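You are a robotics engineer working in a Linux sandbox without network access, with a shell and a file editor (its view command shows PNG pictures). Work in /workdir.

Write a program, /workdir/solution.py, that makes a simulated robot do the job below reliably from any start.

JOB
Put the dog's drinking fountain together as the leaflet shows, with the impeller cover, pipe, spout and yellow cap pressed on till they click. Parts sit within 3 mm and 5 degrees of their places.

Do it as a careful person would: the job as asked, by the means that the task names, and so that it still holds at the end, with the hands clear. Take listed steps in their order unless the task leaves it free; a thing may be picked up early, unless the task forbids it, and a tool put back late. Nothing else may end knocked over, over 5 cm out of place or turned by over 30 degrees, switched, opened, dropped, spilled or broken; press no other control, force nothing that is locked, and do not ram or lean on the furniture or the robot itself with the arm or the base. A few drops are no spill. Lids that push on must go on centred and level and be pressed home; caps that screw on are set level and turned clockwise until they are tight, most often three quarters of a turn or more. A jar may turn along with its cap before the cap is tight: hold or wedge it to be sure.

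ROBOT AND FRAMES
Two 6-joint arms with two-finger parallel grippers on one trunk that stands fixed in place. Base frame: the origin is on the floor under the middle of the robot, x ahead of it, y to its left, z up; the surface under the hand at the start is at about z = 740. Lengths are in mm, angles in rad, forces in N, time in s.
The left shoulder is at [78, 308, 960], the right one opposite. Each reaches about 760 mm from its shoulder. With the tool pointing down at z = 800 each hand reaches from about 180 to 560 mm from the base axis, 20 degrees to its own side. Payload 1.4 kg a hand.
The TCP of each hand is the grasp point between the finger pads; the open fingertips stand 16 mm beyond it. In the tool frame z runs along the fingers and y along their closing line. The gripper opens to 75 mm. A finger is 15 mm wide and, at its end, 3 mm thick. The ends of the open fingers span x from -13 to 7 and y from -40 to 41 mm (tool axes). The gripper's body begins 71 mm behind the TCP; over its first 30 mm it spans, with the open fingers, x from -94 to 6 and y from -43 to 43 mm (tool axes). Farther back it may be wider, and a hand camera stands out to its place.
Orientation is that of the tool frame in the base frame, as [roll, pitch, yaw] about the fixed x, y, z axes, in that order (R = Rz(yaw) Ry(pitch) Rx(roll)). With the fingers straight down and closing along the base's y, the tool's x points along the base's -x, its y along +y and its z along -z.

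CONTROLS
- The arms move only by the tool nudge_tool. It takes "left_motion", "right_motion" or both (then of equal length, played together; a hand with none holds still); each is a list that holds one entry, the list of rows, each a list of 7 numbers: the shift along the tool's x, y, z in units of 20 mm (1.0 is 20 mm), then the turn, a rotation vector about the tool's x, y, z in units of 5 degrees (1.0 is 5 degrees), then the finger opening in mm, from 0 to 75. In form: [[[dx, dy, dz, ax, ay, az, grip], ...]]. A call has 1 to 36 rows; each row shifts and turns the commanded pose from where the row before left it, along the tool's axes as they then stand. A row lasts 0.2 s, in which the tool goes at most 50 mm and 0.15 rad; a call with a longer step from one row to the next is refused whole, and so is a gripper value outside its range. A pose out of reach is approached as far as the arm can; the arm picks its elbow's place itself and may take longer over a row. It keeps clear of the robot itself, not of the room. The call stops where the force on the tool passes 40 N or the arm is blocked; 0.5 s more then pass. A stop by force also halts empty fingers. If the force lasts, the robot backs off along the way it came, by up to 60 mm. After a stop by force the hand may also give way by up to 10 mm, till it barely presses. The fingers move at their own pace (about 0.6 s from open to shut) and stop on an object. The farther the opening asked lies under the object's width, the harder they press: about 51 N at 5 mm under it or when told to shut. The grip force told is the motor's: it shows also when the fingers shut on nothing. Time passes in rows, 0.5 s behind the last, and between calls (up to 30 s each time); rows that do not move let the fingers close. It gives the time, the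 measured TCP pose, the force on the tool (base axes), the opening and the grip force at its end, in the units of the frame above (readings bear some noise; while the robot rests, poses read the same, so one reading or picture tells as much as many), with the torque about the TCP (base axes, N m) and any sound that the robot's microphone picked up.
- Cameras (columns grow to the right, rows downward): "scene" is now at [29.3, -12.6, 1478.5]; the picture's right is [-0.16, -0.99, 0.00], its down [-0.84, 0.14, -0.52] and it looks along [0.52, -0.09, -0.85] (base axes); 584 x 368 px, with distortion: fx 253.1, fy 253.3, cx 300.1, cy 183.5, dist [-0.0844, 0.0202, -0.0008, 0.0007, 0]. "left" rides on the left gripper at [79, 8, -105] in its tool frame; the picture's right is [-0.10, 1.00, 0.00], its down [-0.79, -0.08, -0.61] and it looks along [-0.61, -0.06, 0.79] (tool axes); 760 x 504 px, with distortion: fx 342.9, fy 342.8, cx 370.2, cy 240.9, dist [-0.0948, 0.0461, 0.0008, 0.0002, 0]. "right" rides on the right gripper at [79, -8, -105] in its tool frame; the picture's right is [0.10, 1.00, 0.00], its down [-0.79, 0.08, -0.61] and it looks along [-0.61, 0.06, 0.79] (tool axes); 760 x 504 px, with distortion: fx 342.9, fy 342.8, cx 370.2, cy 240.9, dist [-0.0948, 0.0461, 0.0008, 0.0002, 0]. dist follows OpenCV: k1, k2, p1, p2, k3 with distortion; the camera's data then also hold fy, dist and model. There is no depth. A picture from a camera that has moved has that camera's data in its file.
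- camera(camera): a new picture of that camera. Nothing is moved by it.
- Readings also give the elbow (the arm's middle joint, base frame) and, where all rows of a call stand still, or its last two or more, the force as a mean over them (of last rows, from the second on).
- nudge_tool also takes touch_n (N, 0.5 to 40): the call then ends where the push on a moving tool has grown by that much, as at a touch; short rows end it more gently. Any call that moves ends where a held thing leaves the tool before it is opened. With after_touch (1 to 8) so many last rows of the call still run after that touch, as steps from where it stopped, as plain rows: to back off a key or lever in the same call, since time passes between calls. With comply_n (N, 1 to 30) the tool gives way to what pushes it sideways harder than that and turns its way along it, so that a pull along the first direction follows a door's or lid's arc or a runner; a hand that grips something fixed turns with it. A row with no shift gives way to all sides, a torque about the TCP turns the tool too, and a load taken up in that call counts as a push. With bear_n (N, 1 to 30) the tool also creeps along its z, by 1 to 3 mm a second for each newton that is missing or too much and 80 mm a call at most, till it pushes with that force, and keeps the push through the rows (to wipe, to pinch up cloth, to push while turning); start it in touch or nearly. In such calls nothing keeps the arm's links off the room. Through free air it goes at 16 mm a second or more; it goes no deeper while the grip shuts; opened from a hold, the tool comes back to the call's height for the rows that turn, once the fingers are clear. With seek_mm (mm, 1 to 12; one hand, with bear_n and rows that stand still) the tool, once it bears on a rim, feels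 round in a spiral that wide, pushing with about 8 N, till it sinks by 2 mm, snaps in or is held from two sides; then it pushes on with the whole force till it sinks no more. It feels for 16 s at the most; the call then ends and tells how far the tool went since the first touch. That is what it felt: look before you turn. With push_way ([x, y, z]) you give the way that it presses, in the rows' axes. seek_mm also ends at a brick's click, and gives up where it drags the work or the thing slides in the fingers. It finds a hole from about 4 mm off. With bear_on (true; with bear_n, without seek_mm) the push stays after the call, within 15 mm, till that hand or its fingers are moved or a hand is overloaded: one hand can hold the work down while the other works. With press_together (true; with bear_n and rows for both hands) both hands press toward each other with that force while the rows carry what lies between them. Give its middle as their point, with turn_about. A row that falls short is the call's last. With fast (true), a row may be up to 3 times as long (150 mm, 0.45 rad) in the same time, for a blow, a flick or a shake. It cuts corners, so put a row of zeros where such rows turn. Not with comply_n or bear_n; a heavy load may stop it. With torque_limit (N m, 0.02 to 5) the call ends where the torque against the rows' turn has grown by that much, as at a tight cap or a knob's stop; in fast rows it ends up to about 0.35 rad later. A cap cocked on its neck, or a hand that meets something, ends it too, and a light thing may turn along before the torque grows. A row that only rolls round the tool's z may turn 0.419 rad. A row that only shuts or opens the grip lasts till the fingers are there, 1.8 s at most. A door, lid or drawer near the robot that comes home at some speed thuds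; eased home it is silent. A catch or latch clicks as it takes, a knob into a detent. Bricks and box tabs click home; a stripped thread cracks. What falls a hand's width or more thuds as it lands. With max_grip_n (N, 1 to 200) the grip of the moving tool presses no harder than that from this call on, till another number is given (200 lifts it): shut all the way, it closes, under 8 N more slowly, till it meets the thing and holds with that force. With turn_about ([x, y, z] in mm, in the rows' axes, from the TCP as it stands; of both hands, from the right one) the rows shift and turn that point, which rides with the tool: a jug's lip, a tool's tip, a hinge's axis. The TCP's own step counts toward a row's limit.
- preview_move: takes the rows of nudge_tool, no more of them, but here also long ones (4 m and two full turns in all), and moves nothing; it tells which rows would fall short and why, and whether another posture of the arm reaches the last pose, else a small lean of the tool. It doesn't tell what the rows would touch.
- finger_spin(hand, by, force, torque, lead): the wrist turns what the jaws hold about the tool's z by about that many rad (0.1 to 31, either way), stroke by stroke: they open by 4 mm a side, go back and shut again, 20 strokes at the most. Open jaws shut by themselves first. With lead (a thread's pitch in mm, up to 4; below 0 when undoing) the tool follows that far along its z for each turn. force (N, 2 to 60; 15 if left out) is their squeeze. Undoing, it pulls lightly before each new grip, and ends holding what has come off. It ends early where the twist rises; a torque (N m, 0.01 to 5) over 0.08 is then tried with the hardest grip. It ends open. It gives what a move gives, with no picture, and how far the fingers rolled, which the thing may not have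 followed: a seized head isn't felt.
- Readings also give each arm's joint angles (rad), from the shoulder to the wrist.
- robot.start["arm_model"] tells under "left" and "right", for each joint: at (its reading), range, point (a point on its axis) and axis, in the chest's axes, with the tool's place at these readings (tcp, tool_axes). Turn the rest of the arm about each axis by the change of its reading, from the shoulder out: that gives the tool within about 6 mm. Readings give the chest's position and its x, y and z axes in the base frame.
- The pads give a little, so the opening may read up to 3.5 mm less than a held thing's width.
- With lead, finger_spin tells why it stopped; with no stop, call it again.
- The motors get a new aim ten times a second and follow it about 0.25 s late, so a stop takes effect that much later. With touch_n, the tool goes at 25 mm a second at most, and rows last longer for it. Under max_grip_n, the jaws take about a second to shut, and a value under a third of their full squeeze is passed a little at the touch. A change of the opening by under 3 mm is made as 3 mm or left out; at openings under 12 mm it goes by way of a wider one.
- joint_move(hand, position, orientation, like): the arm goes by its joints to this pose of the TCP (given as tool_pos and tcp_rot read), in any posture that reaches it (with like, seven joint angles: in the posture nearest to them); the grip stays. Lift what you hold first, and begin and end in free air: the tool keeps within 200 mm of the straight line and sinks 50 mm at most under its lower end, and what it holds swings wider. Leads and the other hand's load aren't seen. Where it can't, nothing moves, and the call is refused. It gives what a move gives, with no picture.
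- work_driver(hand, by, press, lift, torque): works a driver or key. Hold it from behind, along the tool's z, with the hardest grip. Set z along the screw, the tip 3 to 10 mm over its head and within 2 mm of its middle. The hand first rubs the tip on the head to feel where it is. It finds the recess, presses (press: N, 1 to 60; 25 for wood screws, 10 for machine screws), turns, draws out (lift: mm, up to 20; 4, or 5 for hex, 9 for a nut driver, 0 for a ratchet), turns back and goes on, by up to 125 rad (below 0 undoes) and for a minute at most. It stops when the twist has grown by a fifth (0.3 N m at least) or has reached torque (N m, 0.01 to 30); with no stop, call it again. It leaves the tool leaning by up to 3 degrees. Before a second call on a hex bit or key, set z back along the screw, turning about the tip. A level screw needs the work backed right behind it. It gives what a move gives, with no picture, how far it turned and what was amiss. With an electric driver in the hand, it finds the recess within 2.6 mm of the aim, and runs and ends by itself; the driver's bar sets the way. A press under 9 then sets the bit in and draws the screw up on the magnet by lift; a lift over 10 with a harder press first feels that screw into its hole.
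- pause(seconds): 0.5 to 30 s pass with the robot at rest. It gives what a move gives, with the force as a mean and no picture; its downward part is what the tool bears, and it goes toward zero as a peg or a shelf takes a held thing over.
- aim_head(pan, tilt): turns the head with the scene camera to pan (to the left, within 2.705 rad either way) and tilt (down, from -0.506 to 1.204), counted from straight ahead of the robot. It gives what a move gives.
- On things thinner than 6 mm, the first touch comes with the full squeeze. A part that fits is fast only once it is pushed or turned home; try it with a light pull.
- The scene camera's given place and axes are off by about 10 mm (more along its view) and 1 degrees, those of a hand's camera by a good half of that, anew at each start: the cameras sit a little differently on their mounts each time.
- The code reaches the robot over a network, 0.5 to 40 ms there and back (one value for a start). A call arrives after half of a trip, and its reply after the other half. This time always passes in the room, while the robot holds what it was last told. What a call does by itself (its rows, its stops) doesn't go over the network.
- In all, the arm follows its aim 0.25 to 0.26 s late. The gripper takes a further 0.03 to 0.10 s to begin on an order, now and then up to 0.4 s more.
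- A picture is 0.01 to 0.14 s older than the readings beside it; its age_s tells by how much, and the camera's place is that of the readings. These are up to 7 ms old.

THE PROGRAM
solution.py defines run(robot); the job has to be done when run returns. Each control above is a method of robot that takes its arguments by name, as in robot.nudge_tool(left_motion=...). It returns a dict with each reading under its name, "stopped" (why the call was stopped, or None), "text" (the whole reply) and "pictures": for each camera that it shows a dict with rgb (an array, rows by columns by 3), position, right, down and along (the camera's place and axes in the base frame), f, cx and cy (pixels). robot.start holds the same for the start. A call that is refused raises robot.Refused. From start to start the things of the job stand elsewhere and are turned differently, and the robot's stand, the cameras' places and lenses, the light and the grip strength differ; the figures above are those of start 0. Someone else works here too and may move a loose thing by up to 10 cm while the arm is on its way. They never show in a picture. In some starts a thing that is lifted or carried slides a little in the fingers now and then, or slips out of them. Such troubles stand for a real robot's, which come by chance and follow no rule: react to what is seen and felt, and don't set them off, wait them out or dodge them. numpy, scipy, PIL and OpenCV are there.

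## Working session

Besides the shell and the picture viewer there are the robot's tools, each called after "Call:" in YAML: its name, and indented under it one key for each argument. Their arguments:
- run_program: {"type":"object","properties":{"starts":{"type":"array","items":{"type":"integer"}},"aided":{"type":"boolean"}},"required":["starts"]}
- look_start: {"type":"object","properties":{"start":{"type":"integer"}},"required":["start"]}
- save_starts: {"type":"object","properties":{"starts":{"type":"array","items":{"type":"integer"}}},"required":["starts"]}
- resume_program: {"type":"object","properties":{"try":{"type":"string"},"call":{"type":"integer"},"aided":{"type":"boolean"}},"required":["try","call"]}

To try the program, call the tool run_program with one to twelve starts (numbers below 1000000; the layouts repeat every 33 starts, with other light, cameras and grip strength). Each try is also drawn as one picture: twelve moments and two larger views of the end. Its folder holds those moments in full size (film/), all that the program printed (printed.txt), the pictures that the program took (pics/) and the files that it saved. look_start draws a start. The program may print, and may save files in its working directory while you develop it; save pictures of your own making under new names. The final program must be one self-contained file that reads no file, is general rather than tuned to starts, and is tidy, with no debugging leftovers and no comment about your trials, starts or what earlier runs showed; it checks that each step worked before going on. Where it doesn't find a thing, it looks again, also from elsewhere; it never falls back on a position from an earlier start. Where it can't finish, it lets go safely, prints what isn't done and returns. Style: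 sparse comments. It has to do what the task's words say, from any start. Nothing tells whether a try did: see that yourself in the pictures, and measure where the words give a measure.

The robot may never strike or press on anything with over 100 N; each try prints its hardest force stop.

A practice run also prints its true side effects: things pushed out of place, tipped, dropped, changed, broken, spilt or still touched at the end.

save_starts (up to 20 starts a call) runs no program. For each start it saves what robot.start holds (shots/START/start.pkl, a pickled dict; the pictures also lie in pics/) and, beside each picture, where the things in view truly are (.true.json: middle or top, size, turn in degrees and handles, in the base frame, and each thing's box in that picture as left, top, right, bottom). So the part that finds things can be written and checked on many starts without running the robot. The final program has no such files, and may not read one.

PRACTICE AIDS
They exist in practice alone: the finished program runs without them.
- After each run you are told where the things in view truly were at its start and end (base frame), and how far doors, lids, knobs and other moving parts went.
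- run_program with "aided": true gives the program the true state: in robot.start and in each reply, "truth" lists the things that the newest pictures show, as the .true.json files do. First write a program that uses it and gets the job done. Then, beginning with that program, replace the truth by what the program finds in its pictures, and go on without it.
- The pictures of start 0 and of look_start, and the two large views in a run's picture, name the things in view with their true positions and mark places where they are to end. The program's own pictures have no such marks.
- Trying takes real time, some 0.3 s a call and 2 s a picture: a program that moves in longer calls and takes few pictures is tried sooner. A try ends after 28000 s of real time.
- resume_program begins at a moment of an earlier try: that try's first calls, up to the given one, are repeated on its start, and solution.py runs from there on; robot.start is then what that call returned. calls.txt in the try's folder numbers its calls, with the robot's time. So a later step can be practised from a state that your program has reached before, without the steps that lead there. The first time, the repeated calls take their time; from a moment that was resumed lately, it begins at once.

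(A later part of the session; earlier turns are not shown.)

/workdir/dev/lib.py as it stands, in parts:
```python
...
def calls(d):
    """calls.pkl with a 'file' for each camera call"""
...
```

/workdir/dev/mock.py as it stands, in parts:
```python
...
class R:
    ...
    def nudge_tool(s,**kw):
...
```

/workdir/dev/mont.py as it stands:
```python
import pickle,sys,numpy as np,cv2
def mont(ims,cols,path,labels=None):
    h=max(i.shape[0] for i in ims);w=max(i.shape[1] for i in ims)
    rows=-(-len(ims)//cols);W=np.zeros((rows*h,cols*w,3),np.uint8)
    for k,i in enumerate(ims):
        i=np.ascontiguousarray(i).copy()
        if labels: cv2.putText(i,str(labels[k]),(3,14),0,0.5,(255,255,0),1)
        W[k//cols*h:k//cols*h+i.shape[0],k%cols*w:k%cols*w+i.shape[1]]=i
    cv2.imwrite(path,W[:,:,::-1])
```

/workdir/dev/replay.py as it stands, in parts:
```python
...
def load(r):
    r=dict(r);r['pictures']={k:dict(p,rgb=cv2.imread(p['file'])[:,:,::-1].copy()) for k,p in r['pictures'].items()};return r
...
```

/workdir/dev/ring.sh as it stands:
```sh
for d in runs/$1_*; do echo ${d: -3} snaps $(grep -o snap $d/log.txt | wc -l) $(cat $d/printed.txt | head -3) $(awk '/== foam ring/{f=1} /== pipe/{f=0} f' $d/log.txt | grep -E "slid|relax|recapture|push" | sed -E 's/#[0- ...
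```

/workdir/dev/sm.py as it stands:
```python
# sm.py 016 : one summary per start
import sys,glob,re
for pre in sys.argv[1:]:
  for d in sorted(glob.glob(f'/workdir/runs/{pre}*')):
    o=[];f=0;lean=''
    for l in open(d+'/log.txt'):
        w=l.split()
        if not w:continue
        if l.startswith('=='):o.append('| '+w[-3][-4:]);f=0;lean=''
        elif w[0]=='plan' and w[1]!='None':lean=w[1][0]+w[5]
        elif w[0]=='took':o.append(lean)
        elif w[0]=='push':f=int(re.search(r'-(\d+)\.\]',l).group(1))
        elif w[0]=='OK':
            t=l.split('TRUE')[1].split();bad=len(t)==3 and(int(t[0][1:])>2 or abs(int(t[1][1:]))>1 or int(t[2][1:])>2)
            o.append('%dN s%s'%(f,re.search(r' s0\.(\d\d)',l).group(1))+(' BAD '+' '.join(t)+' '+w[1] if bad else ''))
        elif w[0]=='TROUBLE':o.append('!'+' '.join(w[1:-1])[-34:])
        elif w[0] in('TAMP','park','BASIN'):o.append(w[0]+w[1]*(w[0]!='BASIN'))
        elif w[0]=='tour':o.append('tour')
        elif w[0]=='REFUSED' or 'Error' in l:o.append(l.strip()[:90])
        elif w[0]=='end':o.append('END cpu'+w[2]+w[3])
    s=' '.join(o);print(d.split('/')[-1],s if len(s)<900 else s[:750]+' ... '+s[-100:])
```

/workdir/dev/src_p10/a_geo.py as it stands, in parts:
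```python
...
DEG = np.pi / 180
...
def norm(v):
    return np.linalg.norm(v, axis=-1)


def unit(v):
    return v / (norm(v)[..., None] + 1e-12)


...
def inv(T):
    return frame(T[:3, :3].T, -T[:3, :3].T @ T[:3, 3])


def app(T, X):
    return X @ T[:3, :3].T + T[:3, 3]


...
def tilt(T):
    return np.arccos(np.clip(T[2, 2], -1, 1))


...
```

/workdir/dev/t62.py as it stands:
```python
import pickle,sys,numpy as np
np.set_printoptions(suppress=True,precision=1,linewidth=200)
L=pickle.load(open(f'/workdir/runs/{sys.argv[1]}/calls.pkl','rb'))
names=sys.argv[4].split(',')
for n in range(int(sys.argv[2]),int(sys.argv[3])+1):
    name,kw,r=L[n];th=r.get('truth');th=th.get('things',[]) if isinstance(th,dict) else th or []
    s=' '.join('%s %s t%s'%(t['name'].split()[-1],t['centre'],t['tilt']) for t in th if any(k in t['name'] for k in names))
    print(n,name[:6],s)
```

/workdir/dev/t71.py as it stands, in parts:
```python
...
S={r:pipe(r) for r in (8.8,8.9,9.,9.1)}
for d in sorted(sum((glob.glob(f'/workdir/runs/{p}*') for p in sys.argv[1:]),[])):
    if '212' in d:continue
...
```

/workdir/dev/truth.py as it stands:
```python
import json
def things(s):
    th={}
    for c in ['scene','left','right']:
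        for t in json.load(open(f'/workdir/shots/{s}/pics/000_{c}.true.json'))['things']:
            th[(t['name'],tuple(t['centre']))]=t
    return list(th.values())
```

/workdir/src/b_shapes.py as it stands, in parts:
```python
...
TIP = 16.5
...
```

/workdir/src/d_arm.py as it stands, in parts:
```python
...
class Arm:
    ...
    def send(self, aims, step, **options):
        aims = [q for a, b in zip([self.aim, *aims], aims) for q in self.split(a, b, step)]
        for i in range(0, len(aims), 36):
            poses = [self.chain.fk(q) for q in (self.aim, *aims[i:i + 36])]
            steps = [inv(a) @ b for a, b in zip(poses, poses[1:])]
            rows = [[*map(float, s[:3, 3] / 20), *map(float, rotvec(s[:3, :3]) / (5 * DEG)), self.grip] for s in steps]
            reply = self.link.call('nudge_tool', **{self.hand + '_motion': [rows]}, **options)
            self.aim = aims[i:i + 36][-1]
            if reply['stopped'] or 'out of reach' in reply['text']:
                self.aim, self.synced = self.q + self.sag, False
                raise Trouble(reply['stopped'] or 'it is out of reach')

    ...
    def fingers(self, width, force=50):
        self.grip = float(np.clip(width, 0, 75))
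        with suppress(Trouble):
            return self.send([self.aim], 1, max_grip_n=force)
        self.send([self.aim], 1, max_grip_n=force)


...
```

```bash
cd /workdir; python3 dev/sm.py 031; bash dev/ring.sh 031 | cut -c1-200; awk '/== foam ring/{f=1} f' runs/031_start212/log.txt | cut -c1-210 | head -70
```

```text
031_start113 tour | otor r28 17N s41 | ller r28 12N s58 | over l35 7N s65 | ring r28 7N s86 | pipe l42 7N s74 | late l42 7N s71 | lter l14 park#218 r35 12N s56 | lter r28 12N s63 | dish r35 0N s67 | pout r35 17N s72 | cap r35 TAMP#369 12N s68 END cpu71#383
031_start175 tour | otor r14 17N s45 | ller r14 12N s56 | over r28 12N s60 | ring r14 7N s84 | pipe r42 12N s72 | late l42 7N s59 | lter r28 12N s65 | lter r49 12N s61 | dish r14 7N s52 | pout r14 17N s74 | cap r14 17N s75 END cpu65#360
031_start205 tour | otor r14 17N s37 | ller r7 12N s67 | over r7 TAMP#108 12N s61 | ring r35 0N s66 | pipe l21 17N s71 | late l21 7N s78 | lter r35 12N s57 | lter l7 12N s77 | dish !the arm was held up #300 r7 0N s52 | pout r28 TAMP#362 22N s71 | cap r0 17N s72 END cpu69#408
031_start212 tour | otor r28 17N s36 | ller r28 12N s56 | over l35 12N s67 | ring r28 !it is not where it was #135 tour !it is not to be seen #154 tour !it is not to be seen #174 tour !it is not to be seen #194 tour !it is not to be seen #214 tour !it is not to be seen #234 tour !it is not to be seen #254 tour !it is not to be seen #274 tour !it is not to be seen #294 tour !it is not to be seen #314 tour !it is not to be seen #334 tour !it is not to be seen #354 tour !it is not to be seen #374 tour !it is not to be seen #394 tour !it is not to be seen #414 tour !it is not to be seen #434 !am ring: it is not to be seen #436 END cpu218#437
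031_start222 tour | otor r14 17N s41 | ller l14 12N s73 | over r14 17N s60 | ring r0 r35 0N s73 | pipe l21 17N s77 | late l21 0N s77 | lter l7 12N s77 | lter r28 12N s58 | dish r0 ! pose is now the measured one #292 r7 0N s64 | pout r7 17N s76 | cap r0 17N s65 END cpu66#391
031_start226 tour | otor r14 17N s31 BAD r1 z1 t3 #48 | ller r14 12N s59 | over l42 7N s72 | ring l21 0N s86 | pipe l21 TAMP#158 17N s70 | late l28 0N s76 | lter l21 12N s77 | lter !it has moved #256 !it is not where it was #260 tour !it is not to be seen #277 tour l0 park#308 r7 12N s59 | dish r14 0N s52 | pout r7 17N s64 | cap r7 17N s61 END cpu80#435
031_start227 tour | otor l14 17N s40 | ller r14 12N s67 | over l7 12N s64 | ring r0 7N s79 | pipe l0 TAMP#158 17N s78 | late l7 0N s76 | lter l14 12N s66 | lter l20 12N s65 | dish r7 7N s69 | pout r0 17N s77 | cap r0 17N s66 END cpu63#365
031_start228 tour | otor r14 17N s39 | ller l21 12N s68 | over l21 TAMP#112 17N s60 | ring r0 0N s82 | pipe l28 TAMP#179 22N s73 | late l28 0N s79 | lter r28 12N s72 | lter l14 12N s76 | dish r7 0N s60 | pout r14 17N s68 | cap r7 17N s69 END cpu68#392
031_start229 tour tour | otor l14 17N s34 | ller l21 12N s61 | over l35 17N s56 | ring r14 0N s85 | pipe l21 17N s61 | late l28 ! pose is now the measured one #191 l35 ! pose is now the measured one #210 l21 TAMP#306 12N s79 | lter l35 12N s42 | lter l7 12N s68 | dish r14 TAMP#415 12N s64 | pout r10 17N s85 | cap r14 12N s79 END cpu153#482
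031_start230 tour | otor r28 17N s44 | ller l28 12N s58 | over r14 17N s58 | ring r0 0N s81 | pipe l35 17N s68 | late l35 7N s77 | lter r35 12N s51 | lter l21 12N s73 | dish r35 0N s64 | pout r21 17N s77 | cap r0 17N s65 END cpu71#362
031_start231 tour | otor r14 17N s42 | ller r28 12N s54 | over r28 TAMP#103 12N s59 | ring r7 7N s85 | pipe l42 ! pose is now the measured one #167 12N s71 | late l49 7N s70 | lter r28 12N s63 | lter l0 park#252 r7 12N s69 | dish r21 0N s71 | pout r14 TAMP#361 17N s76 | cap r14 17N s72 END cpu68#407
031_start232 tour | otor r14 12N s39 | ller r21 12N s51 | over l35 12N s60 | ring r14 0N s87 | pipe l35 7N s73 | late l42 7N s67 | lter l28 12N s69 | lter r35 12N s57 | dish r21 0N s71 | pout r42 TAMP#308 22N s74 | cap r14 TAMP#352 12N s70 END cpu70#366
113 snaps 4 slid w52.0 off[ 2.7 1.1 16.1] push w52.2 off[ 2.4 0.2 10.5] relax w52.4 off[ 5.1 -2.1 12.5] recapture t0.1 t0
175 snaps 4 slid w52.3 off[ 1.4 -0.4 17.1] push w52.5 off[ 0.3 0.3 16.1] relax w52.0 off[ 0.8 -1.6 17.1] recapture t0.4 t0
205 snaps 4 slid w53.8 off[ 1.7 1.4 13.7] relax w54.0 off[ 2. 1.8 14.3] recapture t0.1 t0
212 snaps 1 Stopped (foam ring: it is not to be seen). Not put on: foam ring, pipe, filter plate, carbon filter, carbon filter, dish, spout, yellow cap The impeller cover was put on, but is no longer 
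222 snaps 4 slid w53.1 off[-0.6 -3.9 12.6] relax w53.1 off[-1.4 -6. 11.5] recapture t35.4 t35 slid w54.9 off[ 0. 0.5 10.1]
226 snaps 4 slid w51.8 off[ 1.1 -1.1 12.5] relax w51.8 off[ 0.7 -1.3 12.9] recapture t0.3 t0
227 snaps 4 slid w54.0 off[ 1.9 0.4 18.1] push w54.0 off[-2.9 -2.4 1.9] relax w54.0 off[-3.3 -2.9 2.3] recapture t0.1 t0
228 snaps 4 slid w51.5 off[ 1.5 0.4 14.4] relax w51.5 off[ 2.3 0.2 16.3] recapture t0.3 t0
229 snaps 4 slid w54.5 off[-0.3 1.3 12. ] relax w55.3 off[-1.3 0.8 9.4] recapture t0.2 t0
230 snaps 4 slid w53.4 off[ 0.6 0.9 13.9] relax w54.4 off[ 1.1 1.2 15.7] recapture t0.2 t0
231 snaps 4 slid w51.9 off[ 2.1 1.3 16.8] push w51.9 off[ 1.5 0.2 15. ] relax w51.9 off[ 1.8 0.8 18.3] recapture t0.4 t0
232 snaps 4 slid w51.5 off[ 3. 2.2 15.2] relax w51.5 off[ 2.4 3. 17.2] recapture t0.2 t0
== foam ring #108 t136
 plan right cost 0.6 lean 28 seat
  look #111 t143 w67.4 ring [ 362.3 -347.3  761.9] t0.9 s0.78 true[-1.3  1.3 -0.9] t0 | bas58 boa83 rin78 dis63 spo73 cap65 -fil
 settle ring [ 362.3 -347.3  761.9] t0.9 s0.78 true[-1.3  1.3 -0.9] t0
 plan right cost 0.6 lean 28 seat
  look #113 t144 w67.4 ring [ 362.3 -347.4  761.6] t0.7 s0.77 true[-1.3  1.4 -0.6] t0 | bas67 boa77 rin77 dis71 spo67 cap69 -fil
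  look #115 t146 w67.4 ring [ 362.3 -347.4  761.6] t0.6 s0.78 true[-1.3  1.4 -0.6] t0 | bas73 boa71 rin78 dis60 spo65 -fil
 took #116 t147 w51.9
  look #118 t148 w44.5 ring [ 363.6 -348.7  784.7] t0.2 s0.76 true[-0.6  1.7 -0.7] t0 | bas60 boa73 rin76 dis71 spo68 cap68 -fil
  look #120 t152 w40.5 ring [556.8 -76.7 875.8] t0.1 s0.70 true[-0.8  1.7 -0.8] t0 seat[-0.4 -1.  92. ] relerr[ 0.5  1.  -1. ] | bas60 cov63 rin70 pip52 pla55 fil62 -fil
  look #122 t153 w40.5 ring [556.6 -74.5 816.4] t0.2 s0.68 true[-0.6 -0.5 -0.4] t0 seat[-1.  -0.2 32.7] relerr[ 1.1  0.2 -0.7] | bas56!16 mot31!16 cov57 rin68 pip56 pla64 fil49 -fil
  look #124 t154 w40.5 ring [557.3 -74.7 810.6] t0.1 s0.69 true[-1.3 -0.3 -0.6] t0 seat[-0.1  0.  27. ] relerr[ 0.3  0.  -1. ] | bas56 mot33 cov62 rin69 pip57 pla65 -fil
  look #126 t155 w40.5 ring [558.2 -75.6 806.3] t0.2 s0.69 true[-1.2  0.6 -0.3] t0 seat[ 0.5  0.5 22.8] relerr[ 0.7 -0.4 -0.8] | bas57!21 mot34 cov66 rin69 pip58 pla61 -fil
  slid #128 t157 F[-1.  -0.1  2.3] w51.9 off[ 2.2  1.  18. ] tilt0.9 miss [1.8 0.9 7.5]
  push [-0. -0. -7.] #129 t159 F[0.9 0.7 6.5] w52.9 off[ 0.9 -0.6 12.3] tilt0.4
  relax #130 t160 F[-2.4 -1.7  0.3] w53.1 off[ 1.6  0.7 13.3] tilt0.6
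 release #130 t160
  look #133 t162 w64.0 ring [557.5 -75.8 786.5] t0.0 s0.69 MISS1 true[9.5 5.8 7.5] t38 seat[-0.  0.  3.] relerr[11.2  5.1  7. ] | bas52 pip59 pla65 fil44 -rin -fil
 recapture ring [557.5 -75.8 786.5] t0.0 s0.69 MISS1 true[9.5 5.8 7.5] t38
 plan right cost 0.8 lean 35 seat
  look #135 t165 w68.0 ring [557.5 -75.8 786.5] t0.0 s0.69 MISS1 true[9.5 5.8 7.5] t38 | bas56 pip55 pla64 fil65 -cov -rin -fil
 find ring [557.5 -75.8 786.5] t0.0 s0.69 MISS1 true[9.5 5.8 7.5] t38
 settle ring [557.5 -75.8 786.5] t0.0 s0.69 MISS1 true[9.5 5.8 7.5] t38
 TROUBLE it is not where it was #135 t165
 tour #137 t171
 find foam ring none
 TROUBLE it is not to be seen #154 t190
 tour #156 t204
 find foam ring none
 TROUBLE it is not to be seen #174 t224
 tour #176 t238
 find foam ring none
 TROUBLE it is not to be seen #194 t257
 tour #196 t272
 find foam ring none
 TROUBLE it is not to be seen #214 t292
 tour #216 t306
 find foam ring none
 TROUBLE it is not to be seen #234 t326
 tour #236 t340
 find foam ring none
 TROUBLE it is not to be seen #254 t360
 tour #256 t375
 find foam ring none
 TROUBLE it is not to be seen #274 t394
 tour #276 t408
 find foam ring none
 TROUBLE it is not to be seen #294 t428
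 tour #296 t442
 find foam ring none
 TROUBLE it is not to be seen #314 t462
 tour #316 t478
 find foam ring none
 TROUBLE it is not to be seen #334 t498
 tour #336 t514
 find foam ring none
 TROUBLE it is not to be seen #354 t532
 tour #356 t545
 find foam ring none
 TROUBLE it is not to be seen #374 t564
 tour #376 t578
 find foam ring none
 TROUBLE it is not to be seen #394 t597
 tour #396 t612
 find foam ring none
 TROUBLE it is not to be seen #414 t632
 tour #416 t648
 find foam ring none
 TROUBLE it is not to be seen #434 t667
 TROUBLE foam ring: it is not to be seen #436 t681
```

```bash
cd /workdir && cat dev/t60.py; ls runs/031_start212/pics | sed -n 1,400p | awk 'NR%1==0' | tr '\n' ' ' | cut -c1-1500; python3 dev/t62.py 031_start212 124 136 ring,cover | cut -c1-220
```

```text
from lib import *
d=sys.argv[1];L=calls(d);ims=[];lab=[]
for n in map(int,sys.argv[2].split(',')):
    while '_state' not in L[n][2]:n+=1
    v,bs,front=looked(L,n)
    os_=[Outline(v,b.shape,b.A,[x for x in bs if x is not b and x.shape is not BOARD],front if b.how=='held' else None) for b in bs if sys.argv[3] in b.shape.name]
    ims.append(draw(v,os_,.7));lab.append(str(n))
mont(ims,2,'/workdir/out/a.png',lab)
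000_left.json 000_left.png 000_right.json 000_right.png 000_scene.json 000_scene.png 004_right.json 004_right.png 007_right.json 007_right.png 009_right.json 009_right.png 011_right.json 011_right.png 017_left.json 017_left.png 020_left.json 020_left.png 022_left.json 022_left.png 024_left.json 024_left.png 028_right.json 028_right.png 031_right.json 031_right.png 033_right.json 033_right.png 035_right.json 035_right.png 038_right.json 038_right.png 041_right.json 041_right.png 043_right.json 043_right.png 045_right.json 045_right.png 047_right.json 047_right.png 054_right.json 054_right.png 058_right.json 058_right.png 060_right.json 060_right.png 063_right.json 063_right.png 065_right.json 065_right.png 068_right.json 068_right.png 071_right.json 071_right.png 073_right.json 073_right.png 075_right.json 075_right.png 077_right.json 077_right.png 079_right.json 079_right.png 082_right.json 082_right.png 088_right.json 088_right.png 091_right.json 091_right.png 095_left.json 095_left.png 097_left.json 097_left.png 100_left.json 100_left.png 102_left.json 102_left.png 106_left.json 106_left.png 109_left.json 109_left.png 111_left.json 111_left.png 113_left.json 113_left.png 115_left.json 115_left.png 121_left.json 121_left.png 124_left.json 124_left.png 128_right.json 128_right.png 130_right.json 130_right.png 132_right.json 132_right.png 136_right.json 136_right.png 138_right.json 138_right.png 140_right.json 140_right.png 142_right.json 142_right.png 144_right.json 144_right
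124 camera ring [556.0, -75.0, 810.0] t0 cover [556.0, -75.0, 788.0] t0
125 nudge_ ring [557.0, -75.0, 806.0] t0 cover [556.0, -75.0, 788.0] t0
126 camera ring [557.0, -75.0, 806.0] t0 cover [556.0, -75.0, 788.0] t0
127 nudge_ ring [567.0, -71.0, 794.0] t39 cover [556.0, -75.0, 788.0] t0
128 nudge_ ring [567.0, -70.0, 794.0] t39 cover [556.0, -75.0, 788.0] t0
129 nudge_ ring [567.0, -70.0, 794.0] t38 cover [556.0, -75.0, 788.0] t0
130 nudge_ ring [567.0, -70.0, 794.0] t38 cover [556.0, -75.0, 788.0] t0
131 nudge_ ring [567.0, -70.0, 794.0] t38 cover [556.0, -75.0, 788.0] t0
132 nudge_ ring [567.0, -70.0, 794.0] t38 cover [556.0, -75.0, 788.0] t0
133 camera ring [567.0, -70.0, 794.0] t38 cover [556.0, -75.0, 788.0] t0
134 nudge_ ring [567.0, -70.0, 794.0] t38 cover [556.0, -75.0, 788.0] t0
135 camera ring [567.0, -70.0, 794.0] t38 cover [556.0, -75.0, 788.0] t0
136 pause ring [567.0, -70.0, 794.0] t38 cover [556.0, -75.0, 788.0] t0
```

```bash
cd /workdir && cat dev/lib.py | head -60; cat dev/t62.py
```

```text
import sys,pickle,json,glob,time,os
sys.path.insert(0,'/workdir/dev')
import numpy as np,cv2
np.set_printoptions(suppress=True,precision=2,linewidth=200)
for f in sorted(glob.glob('/workdir/src/[a-z]_*.py')): exec(compile(open(f).read(),f,'exec'))
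from mont import mont
from truth import things
NAMES={'fountain basin':BASIN,'pump motor':MOTOR,'pump impeller':IMPELLER,'impeller cover':COVER,'foam ring':RING,'riser pipe':PIPE,'filter plate':PLATE,'carbon filter':FILTER,'drinking dish':DISH,'dome spout':SPOUT,'spout cap':CAP}
def tool(r,h): return frame(Rotation.from_euler('xyz',r[h+'_tcp_rot']).as_matrix(),r[h+'_tool_pos'])
def loadpic(path):
    j=json.load(open(path+'.json'));j['rgb']=cv2.imread(path+'.png')[:,:,::-1].copy();return j
class B0:
    def __init__(s,shape,T,tilt=0):s.shape=shape;s.T=T;s.tilt=tilt
def truebodies(s):
    return [B0(NAMES[t['name']],frame(rod([0,0,t['yaw']*DEG]),np.array(t['centre'])-NAMES[t['name']].middle),t['tilt']) for t in things(s%33) if t['name'] in NAMES]
def draw(v,items,f=1,box=None,mask=False):
    im=v.rgb.copy()
    if mask: im[v.open==0]=im[v.open==0]//2+np.array([60,0,60],np.uint8)
    x0,y0,x1,y1=box or(0,0,im.shape[1],im.shape[0])
    M=np.array([[f,0,(0.5-x0)*f-0.5],[0,f,(0.5-y0)*f-0.5]])
    im=cv2.warpAffine(im,M,(int((x1-x0)*f),int((y1-y0)*f)),flags=cv2.INTER_CUBIC)
    for o in items:
        for p,e in zip(o.u@M[:,:2].T+M[:,2],o.edge):
            if e:cv2.circle(im,(int(p[0]*16),int(p[1]*16)),12,(255,0,0),-1,cv2.LINE_AA,4)
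    return np.ascontiguousarray(im[::-1,::-1])
def calib(pic,T,w):
    v=View(pic);M0=inv(T)@v.T;v.T=M0;L=lever(-M0[:3,3]);f=Fit(v,Fingers(w),np.eye(4),L@np.diag([5.]*3+[.01]*3)**2@L.T);return M0,inv(f.T)@M0
def surveyset(d):
    """list of (hand, picture, tool pose, width, mount) from a run's pics folder"""
    out=[];s=int(d.split('start')[-1]);st=pickle.load(open(f'/workdir/shots/{s%33}/start.pkl','rb'));M={}
    for h in HANDS:
        M0=inv(tool(st,h))@View(st['pictures'][h]).T;p=loadpic(f'{d}/pics/000_{h}');T=View(p).T@inv(M0);M[h]=M0,calib(p,T,75)[1]
    for f in sorted(glob.glob(d+'/pics/*.png')):
        h=f[:-4].split('_')[-1]
        if h in HANDS:
            p=loadpic(f[:-4]);out.append((h,p,frame(Rotation.from_matrix(np.c_[p['right'],p['down'],p['along']]).as_matrix(),p['position'])@inv(M[h][0]),75 if '/000_' in f else 0,M[h][1]))
    return s,st,out
class FakeArm:
    def __init__(s,st,h,T):s.chain=Chain(st,h);s.pose=T;s.q=s.chain.ik(T)[0];s.width=75.
def scene_of(d):
    s,st,out=surveyset(d);arms={h:FakeArm(st,h,[o for o in out if o[0]==h][0][2]) for h in HANDS}
    sc=Scene(arms,{h:[o for o in out if o[0]==h][0][1] for h in HANDS})
    return s,sc,[Shot(h,p,arms[h].chain.ik(T)[0],w) for h,p,T,w,M in out]
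def calls(d):
    """calls.pkl with a 'file' for each camera call"""
    d=d if d.startswith('/') or d.startswith('runs') else 'runs/'+d
    L=pickle.load(open(d+'/calls.pkl','rb'));fs=sorted((f for f in glob.glob(d+'/pics/*.png') if '/000_' not in f),key=lambda f:int(os.path.basename(f).split('_')[0]));k=0
    for h,p in L[0][2]['pictures'].items():p['file']=f'{d}/pics/000_{h}.png'
    for name,kw,r in L[1:]:
        if name=='camera':
            r['pictures'][kw['camera']]['file']=fs[k];k+=1
    return L
def rgb_of(L,n):
    return cv2.imread(list(L[n][2]['pictures'].values())[0]['file'])[:,:,::-1].copy()
SH={s.name:s for s in list(NAMES.values())+[BOARD]}
def looked(L,n):
    """view, bodies and in_front at a logged look"""
    r=L[n][2];st=r['_state'];p=dict(r['pictures'][st['hand']],rgb=rgb_of(L,n));v=View(p,st['white']);v.T=st['cam'];v.cover(app(st['tool'],hand_blocks(st['width'])[:-2]),3)
    bs=[]
    for name,T,size,how,missed in st['bodies']:
import pickle,sys,numpy as np
np.set_printoptions(suppress=True,precision=1,linewidth=200)
L=pickle.load(open(f'/workdir/runs/{sys.argv[1]}/calls.pkl','rb'))
names=sys.argv[4].split(',')
for n in range(int(sys.argv[2]),int(sys.argv[3])+1):
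    name,kw,r=L[n];th=r.get('truth');th=th.get('things',[]) if isinstance(th,dict) else th or []
    s=' '.join('%s %s t%s'%(t['name'].split()[-1],t['centre'],t['tilt']) for t in th if any(k in t['name'] for k in names))
    print(n,name[:6],s)
```

```bash
cd /workdir && cat > dev/t70.py <<'E'
from lib import *
def th(r,k):
    t=r.get('truth');t=t.get('things',[]) if isinstance(t,dict) else t or []
    c=[x for x in t if k in x['name']];return c[0] if c else None
for d in sorted(sum((glob.glob(f'/workdir/runs/{p}*') for p in sys.argv[1:]),[])):
    if not os.path.exists(d+'/calls.pkl'):continue
    L=pickle.load(open(d+'/calls.pkl','rb'));st=None
    for n,(name,kw,r) in enumerate(L):
        if '_state' in r:st=r['_state']
        if name=='nudge_tool' and kw.get('max_grip_n')==8 and st:
            h=st['hand'];g=kw[h+'_motion'][0][0][6]
            ring=[b for b in st['bodies'] if b[0]=='foam ring'][0]
            if g>40 and ring[3]=='held':
                loc=inv(st['tool'])@ring[1];lean=180-tilt(st['tool'])/DEG
                a,b,c=th(L[n-1][2],'ring'),th(r,'ring'),th(L[n+1][2],'ring');cv=th(r,'cover') or th(L[n-1][2],'cover') or dict(centre=a['centre'])
                tip=app(inv(ring[1])@st['tool'],np.array([[-6,0,TIP],[7,0,TIP],[0,0,0]]));ax=unit((inv(ring[1])@st['tool'])[:2,0])
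                m=n
                while L[m][0]!='camera':m+=1
                e=th(L[m][2],'ring')
                f=lambda t:t and '(%3.0f z%3.0f t%2d)'%(norm(np.subtract(t['centre'],cv['centre'])[:2]),t['centre'][2]-784,t['tilt'])
                print(d[-12:],n,h[0],'lean %2.0f'%lean,'w %.1f>%.1f>%.1f'%(L[n-1][2][h+'_width'],r[h+'_width'],L[n+1][2][h+'_width']),'tip x',(tip[:,:2]@ax).round(0),'z',tip[:,2].round(0),f(a),f(b),f(c),'end',f(e))
E
OMP_NUM_THREADS=1 python3 dev/t70.py 023 024 025 030 031
```

```text
Traceback (most recent call last):
  File "/workdir/dev/t70.py", line 21, in <module>
    print(d[-12:],n,h[0],'lean %2.0f'%lean,'w %.1f>%.1f>%.1f'%(L[n-1][2][h+'_width'],r[h+'_width'],L[n+1][2][h+'_width']),'tip x',(tip[:,:2]@ax).round(0),'z',tip[:,2].round(0),f(a),f(b),f(c),'end',f(e))
                                                               ~~~~~~~~~^^^^^^^^^^^^
KeyError: 'right_width'
```

```bash
cd /workdir && sed -i "s/L\[n-1\]\[2\]\[h+'_width'\]/st['width']/" dev/t70.py && OMP_NUM_THREADS=1 python3 dev/t70.py 023 024 025 030 031 | sed 's/_start/_/; s/  */ /g'
```

```text
023_157 124 r lean 0 w 40.0>52.2>54.5 tip x [-4. 9. 1.] z [ 5. 5. 21.] ( 0 z 21 t 1) ( 4 z 15 t18) ( 4 z 10 t25) end ( 5 z 9 t28)
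023_157 149 r lean 35 w 55.4>55.4>55.4 tip x [-10. 0. 4.] z [14. 6. 24.] ( 1 z 22 t 0) ( 1 z 22 t 0) ( 1 z 15 t 0) end ( 1 z 0 t 0)
023_158 135 r lean 0 w 40.6>52.0>52.0 tip x [-5. 8. 1.] z [ 6. 6. 23.] ( 1 z 23 t 1) ( 1 z 14 t 5) ( 1 z 9 t 4) end ( 0 z 0 t 0)
023_159 146 r lean 1 w 42.2>52.2>54.4 tip x [-5. 8. 1.] z [ 4. 4. 21.] ( 1 z 20 t 0) ( 1 z 15 t 5) ( 1 z 9 t 4) end ( 1 z 0 t 0)
023_160 146 l lean 23 w 40.1>52.3>50.9 tip x [-9. 3. 3.] z [ 9. 4. 22.] ( 2 z 21 t 2) ( 11 z 10 t37) ( 13 z 10 t38) end ( 11 z 10 t34)
023_160 170 r lean 36 w 54.7>54.7>54.7 tip x [-12. -2. 3.] z [13. 5. 23.] ( 1 z 22 t 0) ( 1 z 21 t 0) ( 1 z 16 t 0) end ( 1 z 0 t 0)
023_161 131 r lean 0 w 39.6>51.8>53.3 tip x [-6. 7. -0.] z [ 7. 7. 24.] ( 1 z 21 t 0) ( 0 z 16 t 1) ( 0 z 15 t 0) end ( 1 z 0 t 0)
023_162 146 r lean 1 w 38.4>51.6>51.6 tip x [-7. 6. -1.] z [ 5. 5. 22.] ( 1 z 21 t 0) ( 1 z 8 t 6) ( 1 z 2 t 5) end ( 1 z 0 t 0)
023_163 153 r lean 14 w 41.3>52.1>53.5 tip x [-7. 6. 3.] z [ 8. 4. 22.] ( 1 z 24 t 0) ( 3 z 15 t10) ( 2 z 7 t13) end ( 1 z 0 t 0)
023_164 137 r lean 0 w 45.1>51.8>51.5 tip x [-5. 8. 1.] z [ 8. 8. 24.] ( 1 z 21 t 0) ( 2 z 16 t 4) ( 2 z 16 t 4) end ( 2 z 9 t14)
023_173 126 r lean 0 w 40.6>51.9>51.9 tip x [-6. 7. 0.] z [ 5. 5. 21.] ( 1 z 21 t 1) ( 11 z 11 t38) ( 11 z 11 t38) end ( 10 z 10 t36)
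023_173 149 r lean 8 w 40.0>52.2>52.0 tip x [-6. 7. 3.] z [10. 8. 25.] ( 0 z 22 t 1) ( 0 z 15 t 1) ( 0 z 9 t 1) end ( 0 z 0 t 0)
023_174 168 r lean 0 w 40.8>52.1>52.6 tip x [-5. 8. 1.] z [ 6. 6. 22.] ( 1 z 22 t 0) ( 3 z 15 t10) ( 2 z 9 t13) end ( 1 z 0 t 0)
023_175 138 r lean 15 w 39.5>51.7>52.0 tip x [-11. 2. -1.] z [10. 7. 24.] ( 0 z 23 t 0) ( 0 z 16 t 2) ( 0 z 10 t 2) end ( 1 z 0 t 0)
023_188 129 r lean 0 w 40.3>52.3>61.8 tip x [-4. 9. 2.] z [ 5. 5. 21.] ( 3 z 23 t 0) ( 12 z 11 t39) ( 12 z 10 t37) end ( 12 z 10 t37)
023_188 156 r lean 47 w 55.2>55.2>55.2 tip x [-12. -3. 4.] z [15. 6. 22.] ( 1 z 21 t 0) ( 1 z 21 t 0) ( 1 z 16 t 0) end ( 1 z 0 t 0)
024_157 122 r lean 1 w 40.0>55.4>56.3 tip x [-5. 8. 0.] z [ 5. 5. 22.] ( 2 z 21 t 1) ( 1 z 15 t 7) ( 1 z 3 t 7) end ( 1 z 0 t 0)
024_160 131 l lean 22 w 39.8>51.8>52.1 tip x [-9. 3. 2.] z [11. 6. 24.] ( 1 z 21 t 0) ( 0 z 0 t 0) ( 1 z 0 t 0) end ( 0 z 0 t 0)
024_164 145 r lean 0 w 43.0>51.7>51.5 tip x [-4. 9. 2.] z [ 7. 7. 24.] ( 0 z 23 t 1) ( 0 z 16 t 1) ( 1 z 4 t 1) end ( 1 z 0 t 0)
024_173 128 r lean 0 w 40.6>51.7>51.9 tip x [-5. 8. 1.] z [ 6. 6. 23.] ( 1 z 22 t 0) ( 1 z 0 t 0) ( 1 z -2 t 0) end ( 1 z 0 t 0)
024_182 139 r lean 0 w 42.6>51.8>53.4 tip x [-7. 6. -1.] z [ 4. 4. 21.] ( 1 z 21 t 0) ( 1 z 15 t 4) ( 1 z 7 t 5) end ( 1 z 0 t 0)
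024_184 131 r lean 0 w 41.8>52.2>52.2 tip x [-6. 7. -0.] z [ 6. 6. 23.] ( 1 z 21 t 0) ( 2 z 16 t 4) ( 3 z 9 t14) end ( 0 z 0 t 0)
024_187 141 r lean 1 w 39.4>51.7>53.9 tip x [-4. 9. 2.] z [ 5. 6. 22.] ( 1 z 20 t 0) ( 1 z 15 t 4) ( 2 z 9 t 4) end ( 0 z 0 t 0)
024_188 126 r lean 2 w 40.0>52.0>52.0 tip x [-4. 9. 1.] z [16. 17. 33.] ( 3 z 23 t 0) ( 11 z 10 t36) ( 11 z 10 t36) end ( 11 z 10 t36)
024_188 161 l lean 1 w 55.2>55.2>55.2 tip x [-2. 11. 4.] z [ 4. 4. 21.] ( 1 z 23 t 1) ( 1 z 23 t 1) ( 0 z 12 t 1) end ( 1 z 0 t 0)
024_190 132 r lean 0 w 41.4>51.7>51.5 tip x [-7. 6. -1.] z [ 7. 7. 23.] ( 0 z 19 t 0) ( 0 z 16 t 1) ( 0 z 6 t 1) end ( 1 z 0 t 0)
024_193 125 l lean 21 w 42.0>51.9>52.2 tip x [-7. 5. 5.] z [12. 8. 26.] ( 1 z 19 t 0) ( 0 z 0 t 0) ( 1 z -1 t 0) end ( 1 z 0 t 0)
024_195 176 r lean 0 w 42.7>52.1>54.6 tip x [-6. 7. -0.] z [ 5. 5. 22.] ( 1 z 21 t 0) ( 1 z 16 t 3) ( 0 z 4 t 4) end ( 0 z 0 t 0)
024_197 171 r lean 0 w 41.8>52.1>53.6 tip x [-8. 5. -2.] z [ 5. 5. 22.] ( 1 z 22 t 0) ( 5 z 12 t23) ( 4 z 9 t20) end ( 2 z 0 t 0)
025_198 133 r lean 7 w 43.2>51.5>53.0 tip x [-7. 6. 1.] z [ 9. 7. 24.] ( 1 z 22 t 0) ( 1 z 16 t 3) ( 1 z 6 t11) end ( 0 z 0 t 0)
025_199 154 r lean 14 w 39.9>52.1>54.0 tip x [-9. 3. 1.] z [11. 8. 26.] ( 0 z 21 t 0) ( 3 z 16 t 8) ( 3 z 5 t 9) end ( 1 z 0 t 0)
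025_200 195 r lean 1 w 43.2>51.5>55.4 tip x [-5. 8. 1.] z [ 5. 5. 21.] ( 1 z 23 t 0) ( 1 z 14 t 5) ( 1 z 2 t 5) end ( 1 z 0 t 0)
025_201 128 r lean 7 w 40.2>52.4>53.4 tip x [-6. 7. 2.] z [ 5. 4. 21.] ( 1 z 21 t 0) ( 1 z 10 t 4) ( 1 z 1 t 4) end ( 1 z 0 t 0)
025_202 145 r lean 20 w 40.4>51.2>51.2 tip x [-9. 3. 2.] z [11. 6. 24.] ( 0 z 20 t 0) ( 0 z 0 t 0) ( 1 z -1 t 0) end ( 2 z 0 t 0)
025_203 147 r lean 13 w 40.2>52.2>51.0 tip x [-7. 6. 3.] z [11. 8. 25.] ( 1 z 21 t 0) ( 0 z 13 t 2) ( 1 z 11 t 2) end ( 1 z 0 t 0)
025_204 146 r lean 27 w 40.3>52.1>52.1 tip x [-7. 4. 5.] z [11. 5. 22.] ( 1 z 21 t 0) ( 0 z 0 t 0) ( 1 z 0 t 0) end ( 1 z 0 t 0)
025_205 155 r lean 28 w 39.3>51.7>53.1 tip x [-10. 2. 3.] z [13. 7. 25.] ( 0 z 21 t 0) ( 1 z 16 t 1) ( 2 z 12 t18) end ( 2 z 0 t 0)
025_207 193 r lean 0 w 43.5>51.9>53.7 tip x [-5. 8. 1.] z [ 5. 5. 22.] ( 1 z 21 t 0) ( 1 z 16 t 3) ( 1 z 8 t 9) end ( 1 z 0 t 0)
025_209 174 r lean 7 w 39.2>52.0>52.4 tip x [-5. 8. 3.] z [ 6. 5. 22.] ( 0 z 24 t 0) ( 0 z 13 t 5) ( 1 z 8 t 3) end ( 2 z 0 t 0)
025_210 144 r lean 7 w 42.9>51.8>53.8 tip x [-6. 6. 1.] z [ 8. 7. 24.] ( 1 z 22 t 1) ( 5 z 15 t14) ( 4 z 10 t20) end ( 1 z 0 t 0)
025_211 140 r lean 7 w 40.7>51.9>51.9 tip x [-5. 7. 2.] z [ 7. 6. 23.] ( 3 z 22 t 0) ( 1 z 14 t 5) ( 1 z 4 t 3) end ( 1 z 0 t 0)
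030_113 130 r lean 28 w 42.5>51.8>54.5 tip x [-9. 2. 4.] z [12. 6. 24.] ( 1 z 20 t 0) ( 1 z 16 t 1) ( 4 z 15 t10) end ( 1 z 0 t 0)
030_132 120 r lean 7 w 40.6>51.8>52.2 tip x [-7. 6. 1.] z [ 6. 4. 21.] ( 2 z 21 t 1) ( 2 z 15 t 6) ( 1 z 10 t 5) end ( 1 z 0 t 0)
030_163 149 r lean 7 w 40.2>51.8>54.6 tip x [-8. 5. 0.] z [ 7. 5. 22.] ( 1 z 24 t 0) ( 1 z 17 t 2) ( 4 z 14 t10) end ( 0 z 0 t 0)
030_175 129 r lean 13 w 40.6>51.7>51.7 tip x [-11. 2. -1.] z [ 9. 6. 24.] ( 1 z 22 t 1) ( 0 z 16 t 2) ( 1 z 9 t 2) end ( 1 z 0 t 0)
030_182 164 r lean 0 w 43.2>52.2>52.2 tip x [-7. 6. -1.] z [ 6. 6. 23.] ( 1 z 20 t 0) ( 0 z 0 t 0) ( 0 z -1 t 0) end ( 1 z 0 t 0)
030_205 129 r lean 35 w 40.1>52.1>52.1 tip x [-7. 4. 7.] z [14. 6. 24.] ( 1 z 22 t 0) ( 1 z 0 t 0) ( 1 z -1 t 0) end ( 0 z 0 t 0)
030_212 130 r lean 28 w 41.2>51.2>53.8 tip x [-10. 2. 4.] z [13. 7. 25.] ( 2 z 20 t 0) ( 2 z 9 t11) ( 1 z 4 t10) end ( 0 z 0 t 0)
030_213 130 r lean 7 w 42.2>52.2>53.6 tip x [-7. 6. 1.] z [ 8. 6. 23.] ( 1 z 20 t 0) ( 7 z 11 t32) ( 4 z 10 t22) end ( 4 z 9 t21)
030_213 163 r lean 1 w 54.8>54.8>54.8 tip x [-5. 8. 1.] z [ 6. 6. 23.] ( 2 z 19 t 0) ( 2 z 20 t 0) ( 1 z 10 t 2) end ( 0 z 0 t 0)
030_216 169 r lean 0 w 40.7>51.9>55.3 tip x [-7. 6. -1.] z [ 6. 6. 22.] ( 0 z 22 t 0) ( 0 z 16 t 1) ( 1 z 4 t 1) end ( 1 z 0 t 0)
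030_219 167 r lean 14 w 45.5>51.8>51.8 tip x [-9. 4. 1.] z [10. 7. 25.] ( 1 z 22 t 0) ( 1 z 16 t 2) ( 0 z 4 t 1) end ( 0 z 0 t 0)
030_222 128 r lean 0 w 38.6>52.1>51.9 tip x [-6. 7. 0.] z [ 5. 5. 22.] ( 1 z 23 t 1) ( 1 z 15 t 4) ( 1 z 5 t 3) end ( 1 z 0 t 0)
030_225 137 r lean 1 w 40.2>51.4>52.5 tip x [-5. 8. 1.] z [ 5. 5. 22.] ( 1 z 22 t 1) ( 4 z 15 t13) ( 3 z 11 t18) end ( 0 z 0 t 0)
031_113 124 r lean 28 w 43.0>52.0>52.0 tip x [-8. 3. 5.] z [12. 5. 23.] ( 0 z 22 t 1) ( 1 z 0 t 0) ( 1 z -1 t 0) end ( 2 z 0 t 0)
031_175 134 r lean 14 w 39.0>52.0>52.3 tip x [-7. 5. 3.] z [ 9. 6. 24.] ( 0 z 22 t 0) ( 1 z 0 t 0) ( 1 z 0 t 1) end ( 1 z 0 t 0)
031_205 143 r lean 35 w 39.9>52.1>53.8 tip x [-9. 2. 6.] z [12. 4. 22.] ( 1 z 21 t 0) ( 1 z 15 t 4) ( 1 z 8 t14) end ( 1 z 0 t 0)
031_212 127 r lean 28 w 40.5>51.7>51.9 tip x [-9. 3. 4.] z [12. 6. 24.] ( 1 z 22 t 0) ( 12 z 10 t39) ( 12 z 10 t39) end ( 12 z 10 t38)
031_222 127 r lean 2 w 41.2>52.4>53.1 tip x [-7. 6. -2.] z [ 7. 8. 24.] ( 2 z 20 t 0) ( 2 z 14 t 7) ( 10 z 10 t35) end ( 10 z 10 t35)
031_222 154 r lean 35 w 54.9>54.9>54.9 tip x [-9. 2. 5.] z [14. 6. 24.] ( 0 z 21 t 0) ( 1 z 21 t 0) ( 0 z 10 t 0) end ( 0 z 0 t 0)
031_226 123 l lean 21 w 40.0>51.8>51.8 tip x [-10. 2. 1.] z [14. 9. 27.] ( 1 z 22 t 0) ( 1 z 0 t 0) ( 1 z 0 t 0) end ( 1 z 0 t 0)
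031_227 125 r lean 1 w 43.6>52.0>54.0 tip x [-6. 7. 0.] z [ 5. 5. 22.] ( 0 z 21 t 0) ( 2 z 16 t 7) ( 4 z 14 t 8) end ( 1 z 0 t 0)
031_228 147 r lean 0 w 39.6>51.5>51.5 tip x [-6. 7. -0.] z [ 7. 7. 23.] ( 1 z 23 t 0) ( 1 z 0 t 0) ( 1 z -1 t 0) end ( 1 z 0 t 0)
031_229 151 r lean 14 w 42.6>51.9>54.5 tip x [-8. 5. 2.] z [ 9. 6. 23.] ( 0 z 20 t 0) ( 1 z 16 t 7) ( 1 z 9 t 5) end ( 0 z 0 t 0)
031_230 123 r lean 1 w 40.5>51.7>53.4 tip x [-10. 3. -3.] z [ 5. 5. 21.] ( 1 z 21 t 0) ( 5 z 15 t21) ( 3 z 9 t21) end ( 1 z 0 t 0)
031_231 136 r lean 6 w 41.9>51.9>51.9 tip x [-6. 6. 1.] z [ 6. 5. 22.] ( 0 z 22 t 0) ( 1 z 0 t 0) ( 1 z -1 t 0) end ( 1 z 0 t 0)
031_232 120 r lean 14 w 38.6>51.5>51.5 tip x [-8. 4. 2.] z [ 8. 5. 22.] ( 1 z 21 t 0) ( 0 z 0 t 0) ( 0 z -2 t 0) end ( 0 z 0 t 0)
```

```bash
cd /workdir && cat > dev/t71.py <<'E'
import pickle,sys
L=pickle.load(open(f'/workdir/runs/{sys.argv[1]}/calls.pkl','rb'));h=sys.argv[4]
for n in range(int(sys.argv[2]),int(sys.argv[3])+1):
    name,kw,r=L[n]
    if name!='nudge_tool' or h+'_motion' not in kw:continue
    t=r.get('truth');t=t.get('things',[]) if isinstance(t,dict) else t or []
    c=[x for x in t if 'ring' in x['name']]
    print(n,'t',r['time_s'],'ask',round(kw[h+'_motion'][0][-1][6],1),kw.get('max_grip_n'),'w',r[h+'_width'],'F',r[h+'_finger_force'],c and (c[0]['centre'],c[0]['tilt'],c[0].get('size')))
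E
python3 dev/t71.py 031_start222 112 160 right; echo; python3 dev/t71.py 024_start188 145 163 left; grep -n "ring" notes* dev/*.md 2>/dev/null | head
```

```text
112 t 144.7 ask 67.8 None w 67.8 F 0.0 ([297.0, -333.0, 761.0], 0, [56.0, 56.0, 24.0])
114 t 146.1 ask 67.8 None w 67.8 F 0.2 ([297.0, -333.0, 761.0], 0, [56.0, 56.0, 24.0])
116 t 148.0 ask 0.0 8 w 48.9 F 3.2 ([296.0, -333.0, 761.0], 0, [56.0, 56.0, 24.0])
117 t 149.2 ask 0.0 None w 41.3 F 5.8 ([300.0, -334.0, 782.0], 0, [56.0, 56.0, 24.0])
119 t 152.3 ask 0.0 None w 41.2 F 5.2 ([409.0, -87.0, 872.0], 1, [56.0, 56.0, 24.0])
121 t 153.7 ask 0.0 None w 41.2 F 4.8 ([407.0, -90.0, 814.0], 2, [56.0, 56.0, 24.0])
123 t 154.8 ask 0.0 None w 41.2 F 5.5 ([409.0, -91.0, 810.0], 0, [56.0, 56.0, 24.0])
125 t 155.8 ask 0.0 None w 41.2 F 5.6 ([409.0, -92.0, 804.0], 0, [56.0, 56.0, 24.0])
127 t 157.3 ask 51.8 8 w 52.4 F 0.6 ([409.0, -92.0, 798.0], 7, [56.0, 56.0, 24.0])
128 t 158.8 ask 51.8 None w 53.1 F 0.4 ([412.0, -99.0, 794.0], 35, [56.0, 56.0, 24.0])
129 t 159.5 ask 51.8 None w 53.1 F 0.1 ([413.0, -100.0, 795.0], 39, [56.0, 56.0, 24.0])
130 t 160.5 ask 63.8 50 w 64.0 F 0.1 ([413.0, -99.0, 794.0], 35, [56.0, 56.0, 24.0])
131 t 161.6 ask 63.8 None w 64.0 F 0.0 ([413.0, -99.0, 794.0], 35, [56.0, 56.0, 24.0])
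133 t 167.0 ask 67.8 None w 68.0 F 0.0 ([413.0, -99.0, 794.0], 35, [56.0, 56.0, 24.0])
135 t 168.5 ask 67.8 None w 68.0 F 0.1 ([413.0, -99.0, 794.0], 35, [56.0, 56.0, 24.0])
137 t 170.0 ask 67.8 None w 68.0 F 0.0 ([413.0, -99.0, 794.0], 35, [56.0, 56.0, 24.0])
139 t 170.9 ask 67.8 None w 68.0 F 0.0 ([413.0, -99.0, 794.0], 35, [56.0, 56.0, 24.0])
141 t 171.8 ask 67.8 None w 68.0 F 0.1 ([413.0, -99.0, 794.0], 35, [56.0, 56.0, 24.0])
142 t 173.5 ask 51.8 8 w 54.2 F 11.1 ([413.0, -98.0, 794.0], 35, [56.0, 56.0, 24.0])
143 t 174.7 ask 51.8 None w 54.9 F 7.0 ([413.0, -98.0, 814.0], 35, [56.0, 56.0, 24.0])
144 t 175.4 ask 0.0 8 w 54.9 F 7.2 ([413.0, -98.0, 814.0], 35, [56.0, 56.0, 24.0])
146 t 179.5 ask 0.0 None w 54.9 F 7.1 ([407.0, -89.0, 889.0], 0, [56.0, 56.0, 24.0])
148 t 181.1 ask 0.0 None w 54.9 F 7.2 ([407.0, -88.0, 818.0], 0, [56.0, 56.0, 24.0])
150 t 182.0 ask 0.0 None w 54.9 F 7.2 ([407.0, -90.0, 810.0], 0, [56.0, 56.0, 24.0])
152 t 182.9 ask 0.0 None w 54.9 F 7.2 ([408.0, -90.0, 805.0], 0, [56.0, 56.0, 24.0])
154 t 183.9 ask 51.8 8 w 54.9 F 7.0 ([408.0, -91.0, 805.0], 0, [56.0, 56.0, 24.0])
155 t 184.8 ask 51.8 None w 54.9 F 6.5 ([408.0, -90.0, 794.0], 0, [56.0, 56.0, 24.0])
156 t 185.5 ask 51.8 None w 54.9 F 7.6 ([408.0, -91.0, 794.0], 0, [56.0, 56.0, 24.0])
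157 t 186.5 ask 63.8 50 w 63.8 F 0.1 ([408.0, -90.0, 784.0], 0, [56.0, 56.0, 24.0])
158 t 187.6 ask 63.8 None w 63.8 F 0.1 ([408.0, -90.0, 784.0], 0, [56.0, 56.0, 24.0])
160 t 192.2 ask 63.8 None w 63.8 F 0.0 ([408.0, -90.0, 784.0], 0, [56.0, 56.0, 24.0])

145 t 168.4 ask 0.0 8 w 55.2 F 12.0 ([406.0, -27.0, 818.0], 38, [56.0, 56.0, 24.0])
147 t 169.5 ask 0.0 None w 55.2 F 12.0 ([405.0, -27.0, 889.0], 38, [56.0, 56.0, 24.0])
149 t 173.0 ask 0.0 None w 55.2 F 12.2 ([411.0, -33.0, 880.0], 0, [56.0, 56.0, 24.0])
151 t 174.5 ask 0.0 None w 55.2 F 12.2 ([411.0, -32.0, 816.0], 1, [56.0, 56.0, 24.0])
153 t 175.5 ask 0.0 None w 55.2 F 12.3 ([411.0, -32.0, 809.0], 1, [56.0, 56.0, 24.0])
155 t 176.6 ask 0.0 None w 55.2 F 12.2 ([412.0, -33.0, 806.0], 1, [56.0, 56.0, 24.0])
157 t 177.6 ask 0.0 None w 55.2 F 12.4 ([412.0, -34.0, 806.0], 1, [56.0, 56.0, 24.0])
159 t 178.5 ask 0.0 None w 55.2 F 12.2 ([412.0, -35.0, 807.0], 1, [56.0, 56.0, 24.0])
161 t 179.5 ask 51.8 8 w 55.2 F 12.7 ([412.0, -35.0, 807.0], 1, [56.0, 56.0, 24.0])
162 t 180.6 ask 51.8 None w 55.2 F 12.8 ([411.0, -35.0, 796.0], 1, [56.0, 56.0, 24.0])
163 t 181.3 ask 51.8 None w 55.2 F 12.4 ([412.0, -36.0, 798.0], 1, [56.0, 56.0, 24.0])
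```

```bash
cd /workdir && sed -n '112,130p' runs/031_start222/calls.txt | cut -c1-150; cat > solution.py <<'E'
def run(robot):
    def go(rows, **kw):
        r = robot.nudge_tool(right_motion=[rows], **kw)
        t = r.get('truth'); t = t.get('things', []) if isinstance(t, dict) else t or []
        c = [x for x in t if 'ring' in x['name']]
        print(rows[-1][2], rows[-1][6], kw, 'w', r['right_width'], 'F', r['right_finger_force'], c and (c[0]['centre'], c[0]['tilt']))
    z = lambda d, g: [0, 0, d / 20, 0, 0, 0, g]
    go([z(0, 51.8)], max_grip_n=8)
    go([z(0, 51.8)] * 3)
    go([z(-10, 51.8)] * 2)
    go([z(0, 0)], max_grip_n=8)
    go([z(0, 0)] * 3)
    for g in (44, 47.2, 50.4, 53.6):
        go([z(0, g)])
E
```

```text
112 144.7 s nudge_tool
113 144.7 s camera
114 146.1 s nudge_tool
115 146.2 s camera
116 148.0 s nudge_tool
117 149.2 s nudge_tool
118 149.2 s camera
119 152.3 s nudge_tool
120 152.3 s camera
121 153.7 s nudge_tool
122 153.7 s camera
123 154.8 s nudge_tool
124 154.8 s camera
125 155.8 s nudge_tool
126 155.8 s camera
127 157.3 s nudge_tool
128 158.8 s nudge_tool
129 159.5 s nudge_tool
130 160.5 s nudge_tool
```

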